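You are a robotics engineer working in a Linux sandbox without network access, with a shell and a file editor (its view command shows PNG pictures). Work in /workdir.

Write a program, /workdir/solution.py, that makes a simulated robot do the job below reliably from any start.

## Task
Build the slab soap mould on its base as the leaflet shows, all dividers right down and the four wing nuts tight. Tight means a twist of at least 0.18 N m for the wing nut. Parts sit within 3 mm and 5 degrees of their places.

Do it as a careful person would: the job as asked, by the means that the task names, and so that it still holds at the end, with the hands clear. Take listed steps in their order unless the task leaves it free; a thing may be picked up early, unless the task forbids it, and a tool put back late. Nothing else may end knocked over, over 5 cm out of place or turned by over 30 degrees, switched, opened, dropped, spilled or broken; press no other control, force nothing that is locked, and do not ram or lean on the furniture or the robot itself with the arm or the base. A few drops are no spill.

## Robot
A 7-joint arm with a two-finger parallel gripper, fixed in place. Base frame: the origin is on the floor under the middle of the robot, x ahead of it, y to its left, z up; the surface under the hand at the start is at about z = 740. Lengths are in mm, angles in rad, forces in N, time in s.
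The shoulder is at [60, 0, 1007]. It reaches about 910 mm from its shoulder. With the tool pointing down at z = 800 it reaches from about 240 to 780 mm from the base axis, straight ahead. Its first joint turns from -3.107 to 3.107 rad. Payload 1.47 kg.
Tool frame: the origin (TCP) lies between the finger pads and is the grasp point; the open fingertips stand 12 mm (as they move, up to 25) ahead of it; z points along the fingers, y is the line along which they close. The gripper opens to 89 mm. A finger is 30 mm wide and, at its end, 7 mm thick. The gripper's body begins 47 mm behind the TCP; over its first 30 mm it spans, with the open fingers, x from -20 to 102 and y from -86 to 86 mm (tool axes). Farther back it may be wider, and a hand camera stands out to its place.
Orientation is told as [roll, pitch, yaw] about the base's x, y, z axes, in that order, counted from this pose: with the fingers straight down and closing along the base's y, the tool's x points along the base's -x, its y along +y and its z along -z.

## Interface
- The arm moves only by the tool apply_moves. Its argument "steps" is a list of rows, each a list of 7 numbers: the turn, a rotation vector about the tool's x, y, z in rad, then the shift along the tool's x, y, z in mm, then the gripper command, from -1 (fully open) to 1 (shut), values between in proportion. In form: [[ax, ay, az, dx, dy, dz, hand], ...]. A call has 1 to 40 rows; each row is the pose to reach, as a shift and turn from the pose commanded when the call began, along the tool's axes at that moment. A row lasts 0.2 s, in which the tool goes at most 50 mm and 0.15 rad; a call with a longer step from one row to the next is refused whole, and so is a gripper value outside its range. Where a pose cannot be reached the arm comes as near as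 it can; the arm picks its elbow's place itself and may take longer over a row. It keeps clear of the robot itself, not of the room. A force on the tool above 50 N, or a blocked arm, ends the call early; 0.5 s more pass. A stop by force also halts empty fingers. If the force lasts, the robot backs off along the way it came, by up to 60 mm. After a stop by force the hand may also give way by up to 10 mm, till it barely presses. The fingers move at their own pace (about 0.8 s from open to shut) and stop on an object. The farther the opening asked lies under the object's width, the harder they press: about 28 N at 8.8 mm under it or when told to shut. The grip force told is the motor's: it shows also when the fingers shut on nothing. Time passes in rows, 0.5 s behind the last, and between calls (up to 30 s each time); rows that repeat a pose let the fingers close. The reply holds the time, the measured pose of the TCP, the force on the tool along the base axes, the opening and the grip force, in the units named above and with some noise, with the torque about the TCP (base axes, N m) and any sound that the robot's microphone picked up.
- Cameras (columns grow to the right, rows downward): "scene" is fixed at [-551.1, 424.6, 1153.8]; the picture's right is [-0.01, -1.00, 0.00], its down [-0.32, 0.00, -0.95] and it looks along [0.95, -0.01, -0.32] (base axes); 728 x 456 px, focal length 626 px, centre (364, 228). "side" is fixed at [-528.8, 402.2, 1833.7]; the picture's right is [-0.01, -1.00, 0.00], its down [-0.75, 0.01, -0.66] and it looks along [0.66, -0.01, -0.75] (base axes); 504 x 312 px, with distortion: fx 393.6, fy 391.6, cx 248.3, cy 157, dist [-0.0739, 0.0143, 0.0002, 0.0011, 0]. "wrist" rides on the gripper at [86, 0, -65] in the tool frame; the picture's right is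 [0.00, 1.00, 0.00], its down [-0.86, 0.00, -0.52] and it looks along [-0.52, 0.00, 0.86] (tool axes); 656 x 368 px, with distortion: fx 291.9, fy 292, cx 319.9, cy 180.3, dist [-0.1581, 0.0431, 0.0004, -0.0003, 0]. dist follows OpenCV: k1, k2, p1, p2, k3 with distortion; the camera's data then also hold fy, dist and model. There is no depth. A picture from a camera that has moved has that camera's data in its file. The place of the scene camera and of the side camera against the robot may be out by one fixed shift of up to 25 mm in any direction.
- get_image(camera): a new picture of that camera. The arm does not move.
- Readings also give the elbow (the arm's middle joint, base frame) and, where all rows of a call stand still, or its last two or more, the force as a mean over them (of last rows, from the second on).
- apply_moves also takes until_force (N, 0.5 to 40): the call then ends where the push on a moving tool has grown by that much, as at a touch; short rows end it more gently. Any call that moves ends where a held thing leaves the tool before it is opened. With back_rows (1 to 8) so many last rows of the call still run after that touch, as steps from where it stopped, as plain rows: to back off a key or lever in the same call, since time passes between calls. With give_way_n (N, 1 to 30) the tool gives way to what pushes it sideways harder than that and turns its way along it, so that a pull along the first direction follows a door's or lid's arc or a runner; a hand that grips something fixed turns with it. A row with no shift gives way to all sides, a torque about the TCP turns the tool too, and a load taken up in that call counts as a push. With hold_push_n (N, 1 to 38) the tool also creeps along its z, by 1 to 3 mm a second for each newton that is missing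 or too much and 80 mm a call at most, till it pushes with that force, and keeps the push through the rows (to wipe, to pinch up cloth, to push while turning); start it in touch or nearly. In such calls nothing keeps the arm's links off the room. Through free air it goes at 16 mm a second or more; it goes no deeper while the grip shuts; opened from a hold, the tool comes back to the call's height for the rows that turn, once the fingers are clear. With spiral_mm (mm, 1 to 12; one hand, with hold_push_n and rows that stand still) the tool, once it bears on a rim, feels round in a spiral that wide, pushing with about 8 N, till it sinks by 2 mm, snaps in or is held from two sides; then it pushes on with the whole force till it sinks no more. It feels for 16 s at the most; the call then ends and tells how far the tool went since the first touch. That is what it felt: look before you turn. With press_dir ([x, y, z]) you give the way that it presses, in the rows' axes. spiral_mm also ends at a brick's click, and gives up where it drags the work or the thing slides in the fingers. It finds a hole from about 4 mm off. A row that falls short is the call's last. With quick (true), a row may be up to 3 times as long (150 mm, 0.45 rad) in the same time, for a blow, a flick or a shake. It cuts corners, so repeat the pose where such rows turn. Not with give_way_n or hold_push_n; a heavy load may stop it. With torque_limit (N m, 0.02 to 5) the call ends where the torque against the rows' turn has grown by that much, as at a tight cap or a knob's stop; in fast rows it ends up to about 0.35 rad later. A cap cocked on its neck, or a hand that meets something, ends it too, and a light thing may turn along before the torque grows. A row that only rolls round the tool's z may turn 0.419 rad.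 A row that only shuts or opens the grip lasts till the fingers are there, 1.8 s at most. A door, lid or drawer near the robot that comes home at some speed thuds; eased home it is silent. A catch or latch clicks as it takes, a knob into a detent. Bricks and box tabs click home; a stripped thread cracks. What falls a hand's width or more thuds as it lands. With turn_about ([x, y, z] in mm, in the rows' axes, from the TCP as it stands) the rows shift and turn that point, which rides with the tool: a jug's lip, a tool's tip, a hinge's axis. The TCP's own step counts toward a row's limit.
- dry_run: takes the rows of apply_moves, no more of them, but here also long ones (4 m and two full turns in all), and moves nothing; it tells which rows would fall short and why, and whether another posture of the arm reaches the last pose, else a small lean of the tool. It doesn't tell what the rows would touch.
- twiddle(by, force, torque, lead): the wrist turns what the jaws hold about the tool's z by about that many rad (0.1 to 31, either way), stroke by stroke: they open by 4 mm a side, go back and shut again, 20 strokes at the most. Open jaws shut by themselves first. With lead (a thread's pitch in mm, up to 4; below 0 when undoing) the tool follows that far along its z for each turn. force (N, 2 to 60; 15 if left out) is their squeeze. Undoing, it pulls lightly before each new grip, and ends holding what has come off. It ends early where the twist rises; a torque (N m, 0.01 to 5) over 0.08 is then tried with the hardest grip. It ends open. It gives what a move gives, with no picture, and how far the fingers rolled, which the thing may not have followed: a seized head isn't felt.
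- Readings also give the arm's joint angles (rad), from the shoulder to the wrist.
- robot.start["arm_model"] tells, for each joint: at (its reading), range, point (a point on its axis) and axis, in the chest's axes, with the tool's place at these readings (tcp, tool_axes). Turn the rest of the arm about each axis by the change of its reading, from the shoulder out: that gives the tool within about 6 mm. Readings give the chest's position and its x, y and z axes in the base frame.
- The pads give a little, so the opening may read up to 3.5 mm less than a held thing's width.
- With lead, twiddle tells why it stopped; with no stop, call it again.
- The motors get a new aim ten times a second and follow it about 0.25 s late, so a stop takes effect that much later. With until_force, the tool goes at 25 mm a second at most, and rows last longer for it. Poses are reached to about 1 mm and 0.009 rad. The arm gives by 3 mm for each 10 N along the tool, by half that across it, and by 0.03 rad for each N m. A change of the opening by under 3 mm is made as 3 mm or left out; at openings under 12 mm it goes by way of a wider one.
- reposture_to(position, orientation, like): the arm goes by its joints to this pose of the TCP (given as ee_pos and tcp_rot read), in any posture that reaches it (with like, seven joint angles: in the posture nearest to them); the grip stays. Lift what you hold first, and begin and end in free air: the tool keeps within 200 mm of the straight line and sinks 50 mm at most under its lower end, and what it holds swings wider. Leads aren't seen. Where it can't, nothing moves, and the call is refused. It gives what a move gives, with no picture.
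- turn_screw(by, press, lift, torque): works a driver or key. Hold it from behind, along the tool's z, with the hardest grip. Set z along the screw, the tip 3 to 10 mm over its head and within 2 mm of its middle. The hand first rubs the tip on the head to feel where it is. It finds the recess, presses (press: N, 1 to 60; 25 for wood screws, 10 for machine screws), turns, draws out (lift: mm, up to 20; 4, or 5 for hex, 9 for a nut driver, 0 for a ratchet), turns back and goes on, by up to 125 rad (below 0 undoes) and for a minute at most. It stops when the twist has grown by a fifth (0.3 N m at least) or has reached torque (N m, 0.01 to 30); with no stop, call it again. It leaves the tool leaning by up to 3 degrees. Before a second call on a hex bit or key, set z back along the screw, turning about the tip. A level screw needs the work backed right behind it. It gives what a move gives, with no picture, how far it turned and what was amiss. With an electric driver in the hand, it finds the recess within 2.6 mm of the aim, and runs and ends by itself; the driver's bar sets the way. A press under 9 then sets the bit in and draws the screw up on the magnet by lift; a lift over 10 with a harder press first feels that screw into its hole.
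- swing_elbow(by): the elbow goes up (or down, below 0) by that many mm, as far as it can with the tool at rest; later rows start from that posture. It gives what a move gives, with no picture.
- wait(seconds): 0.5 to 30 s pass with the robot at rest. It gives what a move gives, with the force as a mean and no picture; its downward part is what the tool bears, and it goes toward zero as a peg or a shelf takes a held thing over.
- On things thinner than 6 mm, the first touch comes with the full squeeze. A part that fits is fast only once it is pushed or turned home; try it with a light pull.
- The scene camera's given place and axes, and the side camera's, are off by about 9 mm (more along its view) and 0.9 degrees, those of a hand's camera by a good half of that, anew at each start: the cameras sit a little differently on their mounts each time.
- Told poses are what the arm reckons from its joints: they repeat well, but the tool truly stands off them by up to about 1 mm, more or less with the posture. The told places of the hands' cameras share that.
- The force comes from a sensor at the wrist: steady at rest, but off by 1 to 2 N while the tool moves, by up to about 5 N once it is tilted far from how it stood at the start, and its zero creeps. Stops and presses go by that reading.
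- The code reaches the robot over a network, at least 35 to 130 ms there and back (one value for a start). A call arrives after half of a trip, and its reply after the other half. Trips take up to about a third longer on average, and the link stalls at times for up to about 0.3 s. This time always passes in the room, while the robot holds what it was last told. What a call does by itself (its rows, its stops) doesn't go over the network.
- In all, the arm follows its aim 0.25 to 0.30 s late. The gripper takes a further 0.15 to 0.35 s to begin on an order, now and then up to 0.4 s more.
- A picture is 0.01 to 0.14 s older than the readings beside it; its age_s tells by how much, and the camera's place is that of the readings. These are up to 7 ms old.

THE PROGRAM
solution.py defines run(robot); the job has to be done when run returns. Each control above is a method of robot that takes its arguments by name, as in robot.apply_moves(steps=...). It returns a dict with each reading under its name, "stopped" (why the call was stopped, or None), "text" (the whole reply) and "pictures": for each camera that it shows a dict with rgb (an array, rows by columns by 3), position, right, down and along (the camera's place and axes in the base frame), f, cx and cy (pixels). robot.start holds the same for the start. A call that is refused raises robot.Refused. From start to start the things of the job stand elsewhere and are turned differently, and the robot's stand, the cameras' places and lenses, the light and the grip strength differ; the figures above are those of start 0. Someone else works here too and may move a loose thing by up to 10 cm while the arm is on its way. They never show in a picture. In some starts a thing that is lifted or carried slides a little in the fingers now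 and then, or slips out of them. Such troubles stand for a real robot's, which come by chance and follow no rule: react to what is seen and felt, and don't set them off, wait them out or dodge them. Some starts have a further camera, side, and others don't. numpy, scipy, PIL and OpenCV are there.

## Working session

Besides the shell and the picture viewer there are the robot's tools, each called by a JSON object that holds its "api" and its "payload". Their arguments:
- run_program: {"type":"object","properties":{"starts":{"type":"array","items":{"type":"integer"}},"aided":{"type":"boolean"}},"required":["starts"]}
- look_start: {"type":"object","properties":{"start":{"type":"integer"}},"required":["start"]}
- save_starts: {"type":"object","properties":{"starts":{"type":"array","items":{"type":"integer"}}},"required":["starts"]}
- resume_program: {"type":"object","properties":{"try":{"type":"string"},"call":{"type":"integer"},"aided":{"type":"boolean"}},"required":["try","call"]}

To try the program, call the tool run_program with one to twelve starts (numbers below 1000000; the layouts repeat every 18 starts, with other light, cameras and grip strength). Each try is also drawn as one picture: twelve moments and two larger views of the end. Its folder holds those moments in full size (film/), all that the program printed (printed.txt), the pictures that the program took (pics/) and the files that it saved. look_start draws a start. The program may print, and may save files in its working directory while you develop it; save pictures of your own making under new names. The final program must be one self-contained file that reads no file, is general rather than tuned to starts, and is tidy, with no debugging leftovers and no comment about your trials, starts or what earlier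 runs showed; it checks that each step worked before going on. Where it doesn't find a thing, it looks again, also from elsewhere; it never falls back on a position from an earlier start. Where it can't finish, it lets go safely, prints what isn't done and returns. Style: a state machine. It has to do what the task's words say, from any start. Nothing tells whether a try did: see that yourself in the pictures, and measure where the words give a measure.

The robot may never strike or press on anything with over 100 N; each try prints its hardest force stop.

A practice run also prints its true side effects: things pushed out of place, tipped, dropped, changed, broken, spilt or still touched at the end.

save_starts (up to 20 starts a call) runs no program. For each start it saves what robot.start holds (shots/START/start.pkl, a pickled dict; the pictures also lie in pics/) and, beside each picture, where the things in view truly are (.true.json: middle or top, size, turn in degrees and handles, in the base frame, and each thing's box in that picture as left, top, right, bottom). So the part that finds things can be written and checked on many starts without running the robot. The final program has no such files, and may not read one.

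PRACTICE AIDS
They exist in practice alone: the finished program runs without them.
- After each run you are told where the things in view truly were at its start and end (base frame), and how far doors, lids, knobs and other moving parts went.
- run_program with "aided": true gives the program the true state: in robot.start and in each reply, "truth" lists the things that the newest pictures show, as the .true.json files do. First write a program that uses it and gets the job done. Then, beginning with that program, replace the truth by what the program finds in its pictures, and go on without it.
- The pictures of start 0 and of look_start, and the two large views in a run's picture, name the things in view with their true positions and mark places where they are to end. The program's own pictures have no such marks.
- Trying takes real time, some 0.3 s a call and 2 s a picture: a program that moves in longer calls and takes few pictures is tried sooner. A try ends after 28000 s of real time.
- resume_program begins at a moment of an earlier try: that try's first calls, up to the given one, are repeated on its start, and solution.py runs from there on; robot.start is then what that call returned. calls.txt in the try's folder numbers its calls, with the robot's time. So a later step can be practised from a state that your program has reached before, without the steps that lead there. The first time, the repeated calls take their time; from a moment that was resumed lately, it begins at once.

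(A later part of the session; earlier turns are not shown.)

{"api": "run_program", "payload": {"starts": [0,1,2,3,4,5,6,7,9,10], "aided": true}}

```text
start 0: the program ran to its end; ended at 340 s after 221 calls; force stops 0; side effects: none; picture: runs/037_start0/film.png
truly, at the start (base frame, mm): mould base middle [361.0, 449.0, 791.0], turned -33.0 degrees; side board middle [170.0, 551.0, 765.0], turned -136.0 degrees; end board middle [138.0, 655.0, 765.0], turned -137.0 degrees; clamp bar middle [183.0, 356.0, 747.0], turned -139.0 degrees; side board middle [129.0, 591.0, 765.0], turned -137.0 degrees; end board middle [110.0, 711.0, 765.0], turned -123.0 degrees; clamp bar middle [366.0, 175.0, 747.0], turned 46.0 degrees; long divider middle [609.0, 194.0, 779.0], turned 42.0 degrees; long divider middle [631.0, 170.0, 779.0], turned 42.0 degrees; cross divider middle [523.0, 289.0, 779.0], turned 42.0 degrees; cross divider middle [545.0, 265.0, 779.0], turned 42.0 degrees; cross divider middle [566.0, 241.0, 779.0], turned 42.0 degrees; cross divider middle [588.0, 217.0, 779.0], turned 42.0 degrees; wing nut middle [378.0, 73.0, 748.0], turned 5.0 degrees; wing nut middle [472.0, 20.0, 748.0], turned -73.0 degrees; wing nut middle [500.0, 82.0, 750.0], turned 37.0 degrees
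truly, at the end (base frame, mm): mould base middle [361.0, 449.0, 791.0], turned -33.0 degrees; side board middle [170.0, 551.0, 765.0], turned -136.0 degrees; end board middle [142.0, 663.0, 746.0], turned -140.0 degrees; clamp bar middle [183.0, 356.0, 747.0], turned -139.0 degrees; side board middle [130.0, 590.0, 765.0], turned -136.0 degrees; end board middle [109.0, 712.0, 765.0], turned -125.0 degrees; clamp bar middle [371.0, 181.0, 747.0], turned 47.0 degrees; long divider middle [607.0, 197.0, 779.0], turned 42.0 degrees; long divider middle [631.0, 112.0, 751.0], turned 39.0 degrees; cross divider middle [523.0, 289.0, 779.0], turned 42.0 degrees; cross divider middle [548.0, 204.0, 792.0], turned 44.0 degrees; cross divider middle [566.0, 241.0, 779.0], turned 42.0 degrees; cross divider middle [588.0, 217.0, 779.0], turned 42.0 degrees; wing nut middle [378.0, 73.0, 748.0], turned 5.0 degrees; wing nut middle [472.0, 20.0, 748.0], turned -73.0 degrees; wing nut middle [500.0, 82.0, 750.0], turned 37.0 degrees

start 1: the program ran to its end; ended at 335 s after 219 calls; force stops 0; side effects: none; picture: runs/037_start1/film.png
truly, at the start (base frame, mm): mould base middle [383.0, 386.0, 791.0], turned -45.0 degrees; side board middle [220.0, 528.0, 765.0], turned -137.0 degrees; end board middle [107.0, 577.0, 765.0], turned -130.0 degrees; clamp bar middle [222.0, 239.0, 747.0], turned 45.0 degrees; side board middle [139.0, 543.0, 765.0], turned -136.0 degrees; end board middle [92.0, 666.0, 765.0], turned -135.0 degrees; clamp bar middle [413.0, 150.0, 747.0], turned 44.0 degrees; long divider middle [614.0, 157.0, 779.0], turned 45.0 degrees; long divider middle [636.0, 134.0, 779.0], turned 45.0 degrees; cross divider middle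 [523.0, 247.0, 779.0], turned 45.0 degrees; cross divider middle [546.0, 225.0, 779.0], turned 45.0 degrees; cross divider middle [569.0, 202.0, 779.0], turned 45.0 degrees; cross divider middle [591.0, 180.0, 779.0], turned 45.0 degrees; wing nut middle [445.0, 30.0, 748.0], turned -23.0 degrees; wing nut middle [473.0, -14.0, 750.0], turned 30.0 degrees; wing nut middle [532.0, 18.0, 750.0], turned 37.0 degrees
truly, at the end (base frame, mm): mould base middle [383.0, 386.0, 791.0], turned -45.0 degrees; side board middle [220.0, 528.0, 765.0], turned -137.0 degrees; end board middle [107.0, 577.0, 765.0], turned -130.0 degrees; clamp bar middle [230.0, 250.0, 747.0], turned 40.0 degrees; side board middle [152.0, 534.0, 765.0], turned -135.0 degrees; end board middle [92.0, 666.0, 765.0], turned -135.0 degrees; clamp bar middle [413.0, 150.0, 747.0], turned 44.0 degrees; long divider middle [616.0, 154.0, 779.0], turned 45.0 degrees; long divider middle [617.0, 175.0, 788.0], turned 44.0 degrees; cross divider middle [523.0, 247.0, 779.0], turned 45.0 degrees; cross divider middle [469.0, 331.0, 764.0], turned 55.0 degrees; cross divider middle [569.0, 202.0, 779.0], turned 45.0 degrees; cross divider middle [589.0, 182.0, 779.0], turned 45.0 degrees; wing nut middle [445.0, 30.0, 748.0], turned -23.0 degrees; wing nut middle [473.0, -14.0, 750.0], turned 30.0 degrees; wing nut middle [532.0, 18.0, 750.0], turned 37.0 degrees

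start 2: the program ran to its end; ended at 328 s after 213 calls; force stops 0; side effects: none; picture: runs/037_start2/film.png
truly, at the start (base frame, mm): mould base middle [389.0, 355.0, 791.0], turned -44.0 degrees; side board middle [324.0, 566.0, 765.0], turned -137.0 degrees; end board middle [161.0, 576.0, 765.0], turned -137.0 degrees; clamp bar middle [193.0, 303.0, 747.0], turned 55.0 degrees; side board middle [222.0, 541.0, 765.0], turned -133.0 degrees; end board middle [103.0, 594.0, 765.0], turned -135.0 degrees; clamp bar middle [385.0, 134.0, 747.0], turned 41.0 degrees; long divider middle [650.0, 129.0, 779.0], turned 38.0 degrees; long divider middle [669.0, 104.0, 779.0], turned 38.0 degrees; cross divider middle [571.0, 230.0, 779.0], turned 38.0 degrees; cross divider middle [590.0, 205.0, 779.0], turned 38.0 degrees; cross divider middle [610.0, 180.0, 779.0], turned 38.0 degrees; cross divider middle [630.0, 155.0, 779.0], turned 38.0 degrees; wing nut middle [462.0, 7.0, 750.0], turned 41.0 degrees; wing nut middle [511.0, -39.0, 748.0], turned -129.0 degrees; wing nut middle [515.0, 68.0, 750.0], turned 40.0 degrees
truly, at the end (base frame, mm): mould base middle [389.0, 355.0, 791.0], turned -44.0 degrees; side board middle [324.0, 566.0, 765.0], turned -137.0 degrees; end board middle [161.0, 576.0, 765.0], turned -137.0 degrees; clamp bar middle [193.0, 303.0, 747.0], turned 55.0 degrees; side board middle [284.0, 428.0, 799.0], turned -112.0 degrees; end board middle [103.0, 594.0, 765.0], turned -135.0 degrees; clamp bar middle [385.0, 134.0, 747.0], turned 41.0 degrees; long divider middle [647.0, 132.0, 779.0], turned 38.0 degrees; long divider middle [634.0, 104.0, 781.0], turned 38.0 degrees; cross divider middle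 [571.0, 230.0, 779.0], turned 38.0 degrees; cross divider middle [588.0, 203.0, 779.0], turned 38.0 degrees; cross divider middle [610.0, 180.0, 779.0], turned 38.0 degrees; cross divider middle [630.0, 155.0, 779.0], turned 38.0 degrees; wing nut middle [462.0, 7.0, 750.0], turned 41.0 degrees; wing nut middle [511.0, -39.0, 748.0], turned -129.0 degrees; wing nut middle [515.0, 68.0, 750.0], turned 40.0 degrees

start 3: the program ran to its end; ended at 330 s after 215 calls; force stops 0; side effects: none; picture: runs/037_start3/film.png
truly, at the start (base frame, mm): mould base middle [394.0, 413.0, 791.0], turned -36.0 degrees; side board middle [229.0, 560.0, 765.0], turned -135.0 degrees; end board middle [179.0, 635.0, 765.0], turned -131.0 degrees; clamp bar middle [158.0, 317.0, 747.0], turned 51.0 degrees; side board middle [146.0, 544.0, 765.0], turned -134.0 degrees; end board middle [47.0, 620.0, 765.0], turned -129.0 degrees; clamp bar middle [363.0, 119.0, 747.0], turned 46.0 degrees; long divider middle [666.0, 199.0, 779.0], turned 34.0 degrees; long divider middle [684.0, 173.0, 779.0], turned 34.0 degrees; cross divider middle [594.0, 305.0, 779.0], turned 34.0 degrees; cross divider middle [612.0, 279.0, 779.0], turned 34.0 degrees; cross divider middle [630.0, 252.0, 779.0], turned 34.0 degrees; cross divider middle [648.0, 226.0, 779.0], turned 34.0 degrees; wing nut middle [514.0, 103.0, 750.0], turned 44.0 degrees; wing nut middle [530.0, -19.0, 748.0], turned 45.0 degrees; wing nut middle [461.0, 146.0, 750.0], turned 52.0 degrees
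truly, at the end (base frame, mm): mould base middle [394.0, 413.0, 791.0], turned -36.0 degrees; side board middle [297.0, 458.0, 787.0], turned -102.0 degrees; end board middle [179.0, 635.0, 765.0], turned -131.0 degrees; clamp bar middle [158.0, 317.0, 747.0], turned 51.0 degrees; side board middle [146.0, 544.0, 765.0], turned -134.0 degrees; end board middle [47.0, 620.0, 765.0], turned -129.0 degrees; clamp bar middle [398.0, 209.0, 747.0], turned 90.0 degrees; long divider middle [521.0, 318.0, 784.0], turned 124.0 degrees; long divider middle [684.0, 173.0, 779.0], turned 34.0 degrees; cross divider middle [596.0, 302.0, 779.0], turned 34.0 degrees; cross divider middle [612.0, 279.0, 779.0], turned 34.0 degrees; cross divider middle [523.0, 394.0, 772.0], turned -14.0 degrees; cross divider middle [650.0, 223.0, 779.0], turned 34.0 degrees; wing nut middle [514.0, 103.0, 750.0], turned 44.0 degrees; wing nut middle [530.0, -19.0, 748.0], turned 45.0 degrees; wing nut middle [483.0, 174.0, 746.0], turned 163.0 degrees

start 4: the program ran to its end; ended at 321 s after 200 calls; force stops 0; side effects: none; picture: runs/037_start4/film.png
truly, at the start (base frame, mm): mould base middle [413.0, 459.0, 791.0], turned -45.0 degrees; side board middle [281.0, 594.0, 765.0], turned -135.0 degrees; end board middle [142.0, 628.0, 765.0], turned -136.0 degrees; clamp bar middle [284.0, 366.0, 747.0], turned 42.0 degrees; side board middle [231.0, 629.0, 765.0], turned -131.0 degrees; end board middle [175.0, 731.0, 765.0], turned -127.0 degrees; clamp bar middle [449.0, 202.0, 747.0], turned 45.0 degrees; long divider middle [723.0, 296.0, 779.0], turned 53.0 degrees; long divider middle [749.0, 276.0, 779.0], turned 53.0 degrees; cross divider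 middle [621.0, 373.0, 779.0], turned 53.0 degrees; cross divider middle [647.0, 354.0, 779.0], turned 53.0 degrees; cross divider middle [672.0, 334.0, 779.0], turned 53.0 degrees; cross divider middle [698.0, 315.0, 779.0], turned 53.0 degrees; wing nut middle [603.0, 171.0, 750.0], turned 60.0 degrees; wing nut middle [598.0, 38.0, 750.0], turned 48.0 degrees; wing nut middle [613.0, 100.0, 750.0], turned 47.0 degrees
truly, at the end (base frame, mm): mould base middle [413.0, 459.0, 791.0], turned -45.0 degrees; side board middle [281.0, 594.0, 765.0], turned -135.0 degrees; end board middle [140.0, 626.0, 765.0], turned -136.0 degrees; clamp bar middle [284.0, 366.0, 747.0], turned 42.0 degrees; side board middle [231.0, 629.0, 765.0], turned -131.0 degrees; end board middle [249.0, 750.0, 765.0], turned -115.0 degrees; clamp bar middle [421.0, 222.0, 755.0], turned -153.0 degrees; long divider middle [726.0, 293.0, 779.0], turned 53.0 degrees; long divider middle [660.0, 402.0, 803.0], turned 85.0 degrees; cross divider middle [618.0, 375.0, 779.0], turned 53.0 degrees; cross divider middle [650.0, 352.0, 779.0], turned 53.0 degrees; cross divider middle [672.0, 334.0, 779.0], turned 53.0 degrees; cross divider middle [708.0, 300.0, 783.0], turned 53.0 degrees; wing nut middle [603.0, 171.0, 750.0], turned 60.0 degrees; wing nut middle [598.0, 38.0, 750.0], turned 48.0 degrees; wing nut middle [613.0, 100.0, 750.0], turned 47.0 degrees

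start 5: the program ran to its end; ended at 306 s after 214 calls; force stops 0; side effects: none; picture: runs/037_start5/film.png
truly, at the start (base frame, mm): mould base middle [483.0, 57.0, 791.0], turned -83.0 degrees; side board middle [498.0, 278.0, 765.0], turned -179.0 degrees; end board middle [410.0, 388.0, 765.0], turned -179.0 degrees; clamp bar middle [290.0, 137.0, 747.0], turned -2.0 degrees; side board middle [440.0, 327.0, 765.0], turned -177.0 degrees; end board middle [385.0, 446.0, 765.0], turned 171.0 degrees; clamp bar middle [306.0, -113.0, 747.0], turned 172.0 degrees; long divider middle [536.0, -288.0, 779.0], turned 4.0 degrees; long divider middle [538.0, -320.0, 779.0], turned 4.0 degrees; cross divider middle [528.0, -161.0, 779.0], turned 4.0 degrees; cross divider middle [530.0, -192.0, 779.0], turned 4.0 degrees; cross divider middle [532.0, -224.0, 779.0], turned 4.0 degrees; cross divider middle [534.0, -256.0, 779.0], turned 4.0 degrees; wing nut middle [403.0, -218.0, 750.0], turned 2.0 degrees; wing nut middle [324.0, -370.0, 748.0], turned 9.0 degrees; wing nut middle [360.0, -273.0, 750.0], turned 22.0 degrees
truly, at the end (base frame, mm): mould base middle [483.0, 57.0, 791.0], turned -83.0 degrees; side board middle [494.0, 254.0, 751.0], turned -175.0 degrees; end board middle [410.0, 388.0, 765.0], turned -179.0 degrees; clamp bar middle [304.0, 133.0, 747.0], turned -2.0 degrees; side board middle [440.0, 327.0, 765.0], turned -177.0 degrees; end board middle [385.0, 446.0, 765.0], turned 171.0 degrees; clamp bar middle [306.0, -113.0, 747.0], turned 172.0 degrees; long divider middle [537.0, -289.0, 779.0], turned 4.0 degrees; long divider middle [429.0, -240.0, 774.0], turned 3.0 degrees; cross divider middle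 [528.0, -161.0, 779.0], turned 4.0 degrees; cross divider middle [530.0, -193.0, 779.0], turned 4.0 degrees; cross divider middle [532.0, -221.0, 779.0], turned 4.0 degrees; cross divider middle [536.0, -210.0, 792.0], turned 4.0 degrees; wing nut middle [403.0, -218.0, 750.0], turned 2.0 degrees; wing nut middle [324.0, -370.0, 748.0], turned 9.0 degrees; wing nut middle [360.0, -276.0, 750.0], turned 25.0 degrees

start 6: the program ran to its end; ended at 303 s after 207 calls; force stops 0; side effects: none; picture: runs/037_start6/film.png
truly, at the start (base frame, mm): mould base middle [456.0, 496.0, 791.0], turned -42.0 degrees; side board middle [270.0, 604.0, 765.0], turned -136.0 degrees; end board middle [188.0, 678.0, 765.0], turned -134.0 degrees; clamp bar middle [269.0, 404.0, 747.0], turned 51.0 degrees; side board middle [225.0, 624.0, 765.0], turned -133.0 degrees; end board middle [89.0, 644.0, 765.0], turned -142.0 degrees; clamp bar middle [454.0, 223.0, 747.0], turned 38.0 degrees; long divider middle [725.0, 226.0, 779.0], turned 56.0 degrees; long divider middle [752.0, 208.0, 779.0], turned 56.0 degrees; cross divider middle [619.0, 298.0, 779.0], turned 56.0 degrees; cross divider middle [646.0, 280.0, 779.0], turned 56.0 degrees; cross divider middle [672.0, 262.0, 779.0], turned 56.0 degrees; cross divider middle [699.0, 244.0, 779.0], turned 56.0 degrees; wing nut middle [522.0, 84.0, 748.0], turned -144.0 degrees; wing nut middle [624.0, 63.0, 750.0], turned 35.0 degrees; wing nut middle [589.0, 170.0, 750.0], turned 54.0 degrees
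truly, at the end (base frame, mm): mould base middle [456.0, 496.0, 791.0], turned -42.0 degrees; side board middle [270.0, 604.0, 765.0], turned -136.0 degrees; end board middle [201.0, 664.0, 746.0], turned -135.0 degrees; clamp bar middle [269.0, 404.0, 747.0], turned 51.0 degrees; side board middle [225.0, 623.0, 765.0], turned -133.0 degrees; end board middle [98.0, 633.0, 746.0], turned -125.0 degrees; clamp bar middle [454.0, 223.0, 747.0], turned 38.0 degrees; long divider middle [732.0, 222.0, 779.0], turned 56.0 degrees; long divider middle [791.0, 416.0, 742.0], turned 54.0 degrees; cross divider middle [623.0, 294.0, 779.0], turned 56.0 degrees; cross divider middle [647.0, 279.0, 779.0], turned 56.0 degrees; cross divider middle [680.0, 266.0, 769.0], turned 56.0 degrees; cross divider middle [706.0, 239.0, 779.0], turned 56.0 degrees; wing nut middle [522.0, 84.0, 748.0], turned -144.0 degrees; wing nut middle [624.0, 63.0, 750.0], turned 35.0 degrees; wing nut middle [589.0, 170.0, 750.0], turned 54.0 degrees

start 7: the program ran to its end; ended at 316 s after 221 calls; force stops 0; side effects: none; picture: runs/037_start7/film.png
truly, at the start (base frame, mm): mould base middle [361.0, 523.0, 791.0], turned -35.0 degrees; side board middle [177.0, 636.0, 765.0], turned -135.0 degrees; end board middle [60.0, 684.0, 765.0], turned -138.0 degrees; clamp bar middle [187.0, 436.0, 747.0], turned 37.0 degrees; side board middle [83.0, 634.0, 765.0], turned -133.0 degrees; end board middle [27.0, 722.0, 765.0], turned -127.0 degrees; clamp bar middle [353.0, 264.0, 747.0], turned 37.0 degrees; long divider middle [625.0, 263.0, 779.0], turned 47.0 degrees; long divider middle [648.0, 241.0, 779.0], turned 47.0 degrees; cross divider middle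 [531.0, 351.0, 779.0], turned 47.0 degrees; cross divider middle [555.0, 329.0, 779.0], turned 47.0 degrees; cross divider middle [578.0, 307.0, 779.0], turned 47.0 degrees; cross divider middle [601.0, 285.0, 779.0], turned 47.0 degrees; wing nut middle [426.0, 128.0, 750.0], turned 0.0 degrees; wing nut middle [471.0, 69.0, 748.0], turned -38.0 degrees; wing nut middle [498.0, 188.0, 750.0], turned 66.0 degrees
truly, at the end (base frame, mm): mould base middle [361.0, 523.0, 791.0], turned -35.0 degrees; side board middle [172.0, 634.0, 751.0], turned -132.0 degrees; end board middle [60.0, 684.0, 765.0], turned -138.0 degrees; clamp bar middle [231.0, 442.0, 763.0], turned 4.0 degrees; side board middle [83.0, 634.0, 765.0], turned -133.0 degrees; end board middle [27.0, 722.0, 765.0], turned -127.0 degrees; clamp bar middle [351.0, 263.0, 747.0], turned 36.0 degrees; long divider middle [624.0, 265.0, 779.0], turned 47.0 degrees; long divider middle [525.0, 223.0, 784.0], turned -6.0 degrees; cross divider middle [525.0, 357.0, 779.0], turned 47.0 degrees; cross divider middle [548.0, 335.0, 779.0], turned 47.0 degrees; cross divider middle [582.0, 308.0, 782.0], turned 38.0 degrees; cross divider middle [601.0, 287.0, 779.0], turned 47.0 degrees; wing nut middle [426.0, 128.0, 750.0], turned 0.0 degrees; wing nut middle [471.0, 69.0, 748.0], turned -38.0 degrees; wing nut middle [497.0, 188.0, 750.0], turned 66.0 degrees

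start 9: the program ran to its end; ended at 335 s after 219 calls; force stops 0; side effects: none; picture: runs/037_start9/film.png
truly, at the start (base frame, mm): mould base middle [395.0, 406.0, 791.0], turned -42.0 degrees; side board middle [242.0, 528.0, 765.0], turned -137.0 degrees; end board middle [155.0, 604.0, 765.0], turned -140.0 degrees; clamp bar middle [221.0, 313.0, 747.0], turned -135.0 degrees; side board middle [225.0, 598.0, 765.0], turned -133.0 degrees; end board middle [125.0, 685.0, 765.0], turned -135.0 degrees; clamp bar middle [360.0, 104.0, 747.0], turned 45.0 degrees; long divider middle [659.0, 175.0, 779.0], turned 23.0 degrees; long divider middle [671.0, 145.0, 779.0], turned 23.0 degrees; cross divider middle [608.0, 292.0, 779.0], turned 23.0 degrees; cross divider middle [620.0, 263.0, 779.0], turned 23.0 degrees; cross divider middle [633.0, 234.0, 779.0], turned 23.0 degrees; cross divider middle [646.0, 204.0, 779.0], turned 23.0 degrees; wing nut middle [469.0, 1.0, 750.0], turned 18.0 degrees; wing nut middle [511.0, -47.0, 750.0], turned 6.0 degrees; wing nut middle [424.0, 147.0, 748.0], turned -94.0 degrees
truly, at the end (base frame, mm): mould base middle [395.0, 406.0, 791.0], turned -42.0 degrees; side board middle [242.0, 528.0, 765.0], turned -137.0 degrees; end board middle [155.0, 604.0, 765.0], turned -140.0 degrees; clamp bar middle [221.0, 313.0, 747.0], turned -135.0 degrees; side board middle [225.0, 597.0, 765.0], turned -133.0 degrees; end board middle [125.0, 685.0, 765.0], turned -135.0 degrees; clamp bar middle [380.0, 127.0, 747.0], turned 44.0 degrees; long divider middle [639.0, 167.0, 765.0], turned 23.0 degrees; long divider middle [672.0, 144.0, 779.0], turned 23.0 degrees; cross divider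 middle [608.0, 292.0, 779.0], turned 23.0 degrees; cross divider middle [619.0, 265.0, 779.0], turned 23.0 degrees; cross divider middle [632.0, 236.0, 779.0], turned 23.0 degrees; cross divider middle [645.0, 207.0, 779.0], turned 23.0 degrees; wing nut middle [469.0, 1.0, 750.0], turned 18.0 degrees; wing nut middle [511.0, -47.0, 750.0], turned 6.0 degrees; wing nut middle [424.0, 147.0, 748.0], turned -94.0 degrees

start 10: the program ran to its end; ended at 311 s after 215 calls; force stops 0; side effects: none; picture: runs/037_start10/film.png
truly, at the start (base frame, mm): mould base middle [570.0, 157.0, 791.0], turned -86.0 degrees; side board middle [488.0, 378.0, 765.0], turned 178.0 degrees; end board middle [433.0, 489.0, 765.0], turned 179.0 degrees; clamp bar middle [376.0, 206.0, 747.0], turned 11.0 degrees; side board middle [521.0, 443.0, 765.0], turned -180.0 degrees; end board middle [607.0, 541.0, 765.0], turned -180.0 degrees; clamp bar middle [352.0, -35.0, 747.0], turned -3.0 degrees; long divider middle [586.0, -181.0, 779.0], turned 12.0 degrees; long divider middle [593.0, -212.0, 779.0], turned 12.0 degrees; cross divider middle [561.0, -55.0, 779.0], turned 12.0 degrees; cross divider middle [567.0, -87.0, 779.0], turned 12.0 degrees; cross divider middle [573.0, -118.0, 779.0], turned 12.0 degrees; cross divider middle [580.0, -149.0, 779.0], turned 12.0 degrees; wing nut middle [338.0, -189.0, 750.0], turned -35.0 degrees; wing nut middle [333.0, -258.0, 748.0], turned 156.0 degrees; wing nut middle [439.0, -109.0, 750.0], turned -6.0 degrees
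truly, at the end (base frame, mm): mould base middle [570.0, 157.0, 791.0], turned -86.0 degrees; side board middle [488.0, 378.0, 765.0], turned 178.0 degrees; end board middle [437.0, 493.0, 765.0], turned 179.0 degrees; clamp bar middle [441.0, 150.0, 763.0], turned -20.0 degrees; side board middle [521.0, 443.0, 765.0], turned -180.0 degrees; end board middle [607.0, 541.0, 765.0], turned -180.0 degrees; clamp bar middle [352.0, -35.0, 747.0], turned -3.0 degrees; long divider middle [586.0, -181.0, 779.0], turned 11.0 degrees; long divider middle [593.0, -212.0, 779.0], turned 12.0 degrees; cross divider middle [561.0, -59.0, 779.0], turned 11.0 degrees; cross divider middle [568.0, -90.0, 779.0], turned 11.0 degrees; cross divider middle [558.0, -2.0, 792.0], turned 75.0 degrees; cross divider middle [580.0, -149.0, 779.0], turned 11.0 degrees; wing nut middle [338.0, -189.0, 750.0], turned -35.0 degrees; wing nut middle [333.0, -258.0, 748.0], turned 156.0 degrees; wing nut middle [439.0, -109.0, 750.0], turned -6.0 degrees
```

```bash
cd /workdir && ls && wc -l src/*.py && cat build.py ed.py
```

```text
__pycache__
build.py
dev.py
devtools.py
dv.py
e1.py
e2.py
e3.py
e4.py
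e5.py
ed.py
fl.sh
lib.py
lib_old.py
m1.py
m2.py
m3.py
m4.py
m5.py
m6.py
meas.py
mont.py
ov.py
pics
pl.py
plan.py
q1.py
q10.py
q11.py
q12.py
q13.py
q14.py
q15.py
q16.py
q17.py
q18.py
q19.py
q2.py
q20.py
q21.py
q22.py
q23.py
q24.py
q25.py
q26.py
q3.py
q30.py
q31.py
q32.py
q33.py
q33b.py
q34.py
q35.py
q4.py
q5.py
q6.py
q7.py
q8.py
q9.py
reach.py
resume.txt
runs
sheet.py
shots
showp.py
sm.py
solution.py
src
src_v1
src_v2
src_v3
src_v4
src_v5
start0
t1.py
t2.py
t3.py
t4.py
t5.py
t6.py
t7.py
t8.py
t9.py
tr.py
tv.py
v
x1.npy
x_a.py
x_b.py
x_c.py
x_d.py
x_e.py
x_f.py
x_r.py
x_survey.py
   23 src/00_head.py
  118 src/10_geometry.py
  103 src/20_kinematics.py
  129 src/30_parts.py
  228 src/40_camera.py
  245 src/50_finding.py
  108 src/55_nuts.py
  180 src/60_arm.py
  135 src/70_scene.py
  258 src/75_grasps.py
  463 src/80_job.py
 1990 total
import sys,glob
def source(): return ''.join(open(f).read() for f in sorted(glob.glob('/workdir/src/[0-9]*.py'))).rstrip()+'\n'
if __name__=='__main__':
    s=source(); open('/workdir/lib.py','w').write(s)
    if len(sys.argv)>1 and sys.argv[1]!='lib':
        if sys.argv[1]=='final': open('/workdir/solution.py','w').write(s)
        else: open('/workdir/solution.py','w').write(s+'\n\n'+open('/workdir/devtools.py').read()+'\n\n'+open(sys.argv[1]).read())
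def sub(f,a,b):
    import glob
    f=glob.glob(f'/workdir/src/{f}*.py')[0] if f.isdigit() else f
    s=open(f).read(); assert s.count(a)==1,(f,a,s.count(a)); open(f,'w').write(s.replace(a,b))
def cut(f,a,b,new):
    import glob
    f=glob.glob(f'/workdir/src/{f}*.py')[0] if f.isdigit() else f
    s=open(f).read(); assert s.count(a)==1,(f,a,s.count(a)); i=s.index(a); j=s.index(b,i) if b else len(s); open(f,'w').write(s[:i]+new+s[j:])
```

```bash
cd /workdir && cat src/00_head.py src/10_geometry.py src/20_kinematics.py src/30_parts.py
```

```text
"""Builds the slab soap mould: boards, dividers, clamp bars and wing nuts.

Lengths are in mm and angles in rad. A pose is a 4 x 4 matrix in the robot's base frame.
A part's own frame has its origin in the middle of its underside, x along its length,
z up and, for the boards, the grooves on +y.
"""
import heapq
import itertools
import math

import cv2
import numpy as np
from scipy import ndimage, optimize
from scipy.spatial.transform import Rotation

TABLE = 740.0
UP = np.array([0.0, 0.0, 1.0])


class Setback(Exception):
    """A step did not work; it may be tried again."""


# ---------------------------------------------------------------- geometry

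def spin(vector):
    """Rotation matrix of a rotation vector."""
    return cv2.Rodrigues(np.asarray(vector, float))[0]


def spin_of(matrix):
    """Rotation vector of a rotation matrix or of a pose."""
    return Rotation.from_matrix(matrix[..., :3, :3]).as_rotvec()


def pose(x=0.0, y=0.0, z=0.0, yaw=0.0, pitch=0.0, roll=0.0):
    out = np.eye(4)
    out[:3, :3] = spin([0, 0, yaw]) @ spin([0, pitch, 0]) @ spin([roll, 0, 0])
    out[:3, 3] = x, y, z
    return out


def nudge(six):
    """Pose of a shift and a rotation vector."""
    out = np.eye(4)
    out[:3, :3] = spin(six[3:])
    out[:3, 3] = six[:3]
    return out


def inverse(frame):
    return np.linalg.inv(frame)


def place(frame, points):
    return np.asarray(points, float) @ frame[:3, :3].T + frame[:3, 3]


def lifted(frame, height):
    return pose(z=height) @ frame


def heading(frame):
    return math.atan2(frame[1, 0], frame[0, 0])


def wrap(angle, period=2 * math.pi):
    return (angle + period / 2) % period - period / 2


def apart(a, b):
    """Level distance between two poses."""
    return float(np.linalg.norm(a[:2, 3] - b[:2, 3]))


def unit(vectors):
    return vectors / np.maximum(np.linalg.norm(vectors, axis=-1, keepdims=True), 1e-9)


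class Boxes:
    """A set of boxes: their poses, half sizes and a skin that is laid round each."""

    def __init__(self, frames, halves, skins=0.0):
        self.frames = np.asarray(frames, float).reshape(-1, 4, 4)
        self.halves = np.asarray(halves, float).reshape(-1, 3)
        self.skins = np.zeros(len(self.halves)) + skins

    @classmethod
    def spanning(cls, *spans):
        """Boxes along the axes, each given as (x0, x1, y0, y1, z0, z1)."""
        spans = np.array(spans, float).reshape(-1, 3, 2)
        return cls([pose(*middle) for middle in spans.mean(2)], abs(np.diff(spans)) / 2)

    @classmethod
    def joined(cls, sets):
        sets = [cls([], []), *sets]
        return cls(*(np.concatenate([getattr(s, name) for s in sets])
                     for name in ("frames", "halves", "skins")))

    def at(self, frames):
        """The set as carried by one pose, or a copy of it for each of several poses."""
        frames = np.reshape(frames, (-1, 1, 4, 4))
        count = len(frames)
        return Boxes(frames @ self.frames, np.tile(self.halves, (count, 1)),
                     np.tile(self.skins, count))

    def grown(self, skin):
        return Boxes(self.frames, self.halves, self.skins + skin)

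    def gaps(self, others, enough=80.0):
        """For each box, a lower bound of its distance from all the others."""
        out = np.full(len(self.halves), enough)
        local = np.einsum("mji,nmj->nmi", others.frames[:, :3, :3],
                          self.frames[:, None, :3, 3] - others.frames[None, :, :3, 3])
        rough = np.linalg.norm(np.maximum(abs(local) - others.halves, 0), axis=2)
        rough -= (np.linalg.norm(self.halves, axis=1) + self.skins)[:, None] + others.skins
        i, j = np.nonzero(rough < enough)
        turn = np.einsum("kji,kjl->kil", self.frames[i, :3, :3], others.frames[j, :3, :3])
        mine = (abs(np.einsum("kil,kl->ki", turn, local[i, j])) - self.halves[i]
                - np.einsum("kil,kl->ki", abs(turn), others.halves[j]))
        theirs = (abs(local[i, j]) - others.halves[j]
                  - np.einsum("kil,ki->kl", abs(turn), self.halves[i]))
        gap = np.maximum(*(np.linalg.norm(np.maximum(g, 0), axis=1) + np.minimum(g.max(1), 0)
                           for g in (mine, theirs)))
        np.minimum.at(out, i, gap - self.skins[i] - others.skins[j])
        return out

    def hide(self, eye, points):
        """Which of the points a box hides from the eye."""
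        turn = self.frames[:, :3, :3]
        start = np.einsum("mji,mj->mi", turn, eye - self.frames[:, :3, 3])
        way = np.einsum("mji,nj->nmi", turn, points - eye)
        way[abs(way) < 1e-9] = 1e-9
        reach = (self.halves + self.skins[:, None]) * np.sign(way)
        enter, leave = ((-reach - start) / way).max(2), ((reach - start) / way).min(2)
        return ((enter < leave) & (enter < 1) & (leave > 0)).any(1)


NOTHING = Boxes([], [])


# ---------------------------------------------------------------- the arm's build

FINGERS_DOWN = pose(pitch=math.pi)
CAMERA_IN_TOOL = np.array([[0, -0.8562, -0.5166, 86.3], [1, 0, 0, 0],
                           [0, -0.5166, 0.8562, -65.4], [0, 0, 0, 1.0]])
WIDEST = 88.8
JOINT_STEPS = np.array([[60, 0, 1007], [0, 0, 0], [0, 0, 293], [52.5, 0, 0],
                        [-77.5, 0, 342.5], [0, 0, 0], [-76, 0, 97]], float)
TOOL_ON_FLANGE = pose(z=149.8, yaw=math.pi)
SHOULDER = JOINT_STEPS[0]
LOWEST = np.array([-3.054, -2.024, -3.054, -0.052, -3.054, -1.658, -3.054])
HIGHEST = np.array([3.054, 2.059, 3.054, 3.159, 3.054, 3.106, 3.054])
SWINGS = (0.0, -0.35, 0.35, -0.8, 0.8)
# Balls that cover the links: link, middle in that link's frame, radius.
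LINK_BALLS = [(2, (0, 0, -140), 70), (2, (10, 0, -60), 70), (3, (0, 0, 0), 92),
              (3, (-60, 0, 70), 70), (4, (0, 0, -200), 55), (4, (0, 0, -140), 55),
              (4, (0, 0, -75), 64), (5, (0, 0, 0), 72), (6, (0, 0, -95), 56),
              (6, (0, 0, -45), 50), (6, (0, 0, 5), 46)]


def links(joints):
    """Poses of the seven links and of the tool for each row of joint angles."""
    joints = np.atleast_2d(joints)
    out = np.empty((len(joints), 8, 4, 4))
    frame = np.eye(4)
    for k in range(7):
        step = np.tile(np.eye(4), (len(joints), 1, 1))
        a, b = (2, 0) if k % 2 else (0, 1)
        step[:, a, a] = step[:, b, b] = np.cos(joints[:, k])
        step[:, b, a] = np.sin(joints[:, k])
        step[:, a, b] = -step[:, b, a]
        step[:, :3, 3] = JOINT_STEPS[k]
        out[:, k] = frame = frame @ step
    out[:, 7] = frame @ TOOL_ON_FLANGE
    return out


def solve_joints(tools, joints, rounds=25):
    """Joint angles for the tool poses, keeping the third joint; and which rows got there."""
    joints = np.array(joints, float)
    for _ in range(rounds):
        chain = links(joints)
        miss = np.c_[(tools[:, :3, 3] - chain[:, 7, :3, 3]) / 300,
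                     spin_of(tools[:, :3, :3] @ chain[:, 7, :3, :3].transpose(0, 2, 1))]
        axes = np.stack([chain[:, k, :3, 1 if k % 2 else 2] for k in range(7)], 1)
        arms = (chain[:, 7:, :3, 3] - chain[:, :7, :3, 3]) / 300
        slopes = np.concatenate([np.cross(axes, arms), axes], 2)
        slopes[:, 2] = 0
        normal = slopes @ slopes.transpose(0, 2, 1) + 1e-4 * np.eye(7)
        change = np.linalg.solve(normal, slopes @ miss[..., None])[..., 0]
        joints += change / np.maximum(1, abs(change).max(1, keepdims=True) / 0.4)
        joints[:, 3] = np.maximum(joints[:, 3], 0.5)
    joints[:, 4::2] = wrap(joints[:, 4::2])
    inside = (joints > LOWEST + 0.12) & (joints < HIGHEST - 0.12)
    return joints, inside.all(1) & (np.linalg.norm(miss, axis=1) < 1e-3) & (joints[:, 3] > 0.6)


def postures(tools, swing):
    """Elbow-up joint angles for the tool poses with the third joint at swing."""
    tools = np.reshape(tools, (-1, 4, 4))
    wrist = tools[:, :3, 3] - 247 * tools[:, :3, 2] - SHOULDER
    bearing = np.arctan2(wrist[:, 1], wrist[:, 0])
    seed = np.tile([0, 0.3, 0, 1.6, 0, 1.2, 0.0], (len(tools), 1))
    seed[:, 2] = swing
    seed[:, 0] = bearing - 0.7 * seed[:, 2]
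    seed[:, 6] = bearing - np.arctan2(tools[:, 1, 1], tools[:, 0, 1]) - math.pi / 2
    return solve_joints(tools, seed)


def tip_reach(opening):
    """How far the fingertips stand ahead of the TCP."""
    return math.sqrt(55 ** 2 - (35.5 - (WIDEST - opening) / 2) ** 2) - 30.0


def finger_boxes(opening):
    tip, half = tip_reach(opening), opening / 2
    spans = []
    for side in (-1, 1):
        spans += [(-15, 15, side * half, side * (half + 6.5), tip - 11, tip),
                  (-15, 15, side * half, side * (half + 12.5), tip - 45, tip - 11),
                  (-15, 15, side * half, side * (half + 28), tip - 65, tip - 45)]
    return Boxes.spanning(*spans)


def hand_boxes(opening):
    wide = 50 + 36 * opening / WIDEST
    body = Boxes.spanning((-20, 20, -wide, wide, -90, -40), (-36, 36, -50, 50, -140, -50),
                          (-54, -36, -25, 25, -120, -78), (68, 110, -22, 22, -102, -58),
                          (30, 80, -12, 12, -135, -85))
    return Boxes.joined([finger_boxes(opening), body])


def clearance(joints, hand, obstacles):
    """Least gap between the arm, with the given boxes on its tool, and the obstacles."""
    chain = links(joints)
    count = len(chain)
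    balls = np.stack([chain[:, link] @ pose(*middle) for link, middle, _ in LINK_BALLS], 1)
    radii = np.tile([ball[2] for ball in LINK_BALLS], count)
    arm = Boxes(balls, np.zeros((len(radii), 3)), radii)
    return np.minimum(arm.gaps(obstacles).reshape(count, -1).min(1),
                      hand.at(chain[:, 7]).gaps(obstacles).reshape(count, -1).min(1))


# ---------------------------------------------------------------- the parts

class Material:
    """How a material looks.

    The tint weighs red, green and blue so that a top face outshines what lies round it.
    The hue is the logarithms of its red and of its blue over its green.
    """

    def __init__(self, tint, hue):
        self.tint, self.hue = np.float32(tint), np.float32(hue)


PALE = Material((0.34, 0.33, 0.33), (0.02, -0.02))
WOOD = Material((0.7, 0.0, -0.7), (0.42, -0.76))
DARK_WOOD = Material((1.2, -1.4, -0.3), (0.65, -0.65))
GREEN = Material((-1.0, 2.0, -1.0), (-0.49, -0.45))

PLATE = 21.5
STUD_TOP = 103.0
STUDS = [(x, y) for y in (-90.0, 90.0) for x in (-134.0, 134.0)]
CROSS_GROOVES = (-66.0, -22.0, 22.0, 66.0)
LONG_GROOVES = (-27.0, 27.0)
END_GROOVE = 114.0
RACK_FLOOR = 6.0
# The share of the rack that holds one divider, in that divider's frame.
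RACK_SLOT = Boxes.spanning((-62, 62, -15, 15, -RACK_FLOOR, 0),
                           (-57, -38, -15, 15, 0, 14), (38, 57, -15, 15, 0, 14))


class Kind:
    """A kind of part: its solid, and points along the rims of its top faces.

    A rim is (start, end, drop, sheer): the face lies to its left and the wall under it is drop
    deep. A sheer rim looks the same as its wall.
    """

    def __init__(self, name, size, material, spans, rims, spacing=4.0):
        self.name, self.size, self.material = name, np.array(size, float), material
        self.solid = Boxes.spanning(*spans)
        rows = []
        for start, end, drop, sheer in rims:
            way = np.subtract(end, start)
            length = np.linalg.norm(way)
            count = max(round(length / spacing), 2 if length > 3.5 else 1)
            margin = min(1.5, length * 0.4) if count > 1 else length / 2
            rows += [(start + way * along / length, np.cross(UP, way) / length, drop, sheer)
                     for along in np.linspace(margin, length - margin, count)]
        self.points, self.inward, self.drops, self.sheer = map(np.array, zip(*rows))


def rims_round(outline, height, drop):
    corners = np.c_[np.array(outline, float), np.full(len(outline), height)]
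    return [(start, end, drop, False) for start, end in zip(corners, np.roll(corners, -1, 0))]


def oblong(x0, x1, width):
    return [(x0, -width / 2), (x1, -width / 2), (x1, width / 2), (x0, width / 2)]


def hole(x, diameter):
    angles = -np.arange(12) * math.pi / 6
    return np.c_[np.cos(angles), np.sin(angles)] * diameter / 2 / math.cos(math.pi / 12) + (x, 0)


def board_kind(name, length, thick, grooves, depth, holes):
    outline = oblong(-length / 2, length / 2, thick)
    for x, width in sorted(grooves, reverse=True):
        outline[-1:-1] = [(x + width / 2, thick / 2), (x + width / 2, thick / 2 - depth),
                          (x - width / 2, thick / 2 - depth), (x - width / 2, thick / 2)]
    rims = [rim for line in [outline] + [hole(x, 9) for x in holes]
            for rim in rims_round(line, 50, 50)]
    solid = [(-length / 2, length / 2, -thick / 2, thick / 2, 0, 50)]
    return Kind(name, (length, thick, 50), WOOD, solid, rims)


def divider_kind(name, length, tab, slots, material):
    cuts = sorted([-length / 2, length / 2, -tab / 2, tab / 2]
                  + [x + side for x in slots for side in (-3.5, 3.5)])
    tops = [(a, b, 46) for a, b in zip(cuts[::2], cuts[1::2])] + [(3 - tab / 2, tab / 2 - 3, 66)]
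    rims = [rim for a, b, z in tops for rim in rims_round(oblong(a, b, 4), z, z)[::2]]
    for side in (-1, 1):
        ends = [(side * length / 2, 46, 46)] + [(x - side * 2.5, 45, 22) for x in slots]
        rims += [((x, -2 * side, z), (x, 2 * side, z), drop, True) for x, z, drop in ends]
    solid = [(-length / 2, length / 2, -2, 2, 0, 44.5), (-tab / 2, tab / 2, -2, 2, 44.5, 66)]
    return Kind(name, (length, 4, 66), material, solid, rims, spacing=3.0)


BASE = Kind("base", (314, 210, PLATE), PALE,
            [(-158, 158, -106, 106, 0, PLATE)]
            + [(x - 4, x + 4, y - 4, y + 4, PLATE, STUD_TOP) for x, y in STUDS],
            rims_round(oblong(-157, 157, 210), PLATE, PLATE), spacing=6.0)
SIDE = board_kind("side board", 308, 22,
                  [(x, 5) for x in CROSS_GROOVES] + [(-END_GROOVE, 13), (END_GROOVE, 13)],
                  5, (-134, 134))
END = board_kind("end board", 166, 12, [(x, 5) for x in LONG_GROOVES], 4, ())
LONG = divider_kind("long divider", 222, 26, CROSS_GROOVES, GREEN)
CROSS = divider_kind("cross divider", 166, 30, (), PALE)
BAR = Kind("clamp bar", (210, 40, 15), DARK_WOOD, [(-105, 105, -20, 20, 0, 15)],
           [rim for line in (oblong(-105, 105, 40), hole(-90, 10), hole(90, 10))
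            for rim in rims_round(line, 15, 15)])
NUT = Kind("wing nut", (39, 4, 20), PALE,
           [(-8, 8, -8, 8, 0, 10), (-19.5, -7.5, -2, 2, 2, 20), (7.5, 19.5, -2, 2, 2, 20)],
           rims_round(hole(0, 15.6)[::-1], 10, 0) + rims_round(hole(0, 8.2), 10, 0))


class Part:
    """One part: where it is, the grips that failed on it, and its seat once it is built in."""

    def __init__(self, kind, frame):
        self.kind, self.frame, self.seat = kind, frame, None
        self.spurned, self.sighted, self.is_held = [], False, False

    @property
    def solid(self):
        return self.kind.solid.at(self.frame)


def solids(parts, but=None):
    return Boxes.joined(part.solid for part in parts if part is not but)


def carry_along(parts, frame):
    """Moves the first part to the pose, and the others with it."""
    move = frame @ inverse(parts[0].frame)
    for part in parts:
        part.frame = move @ part.frame
```

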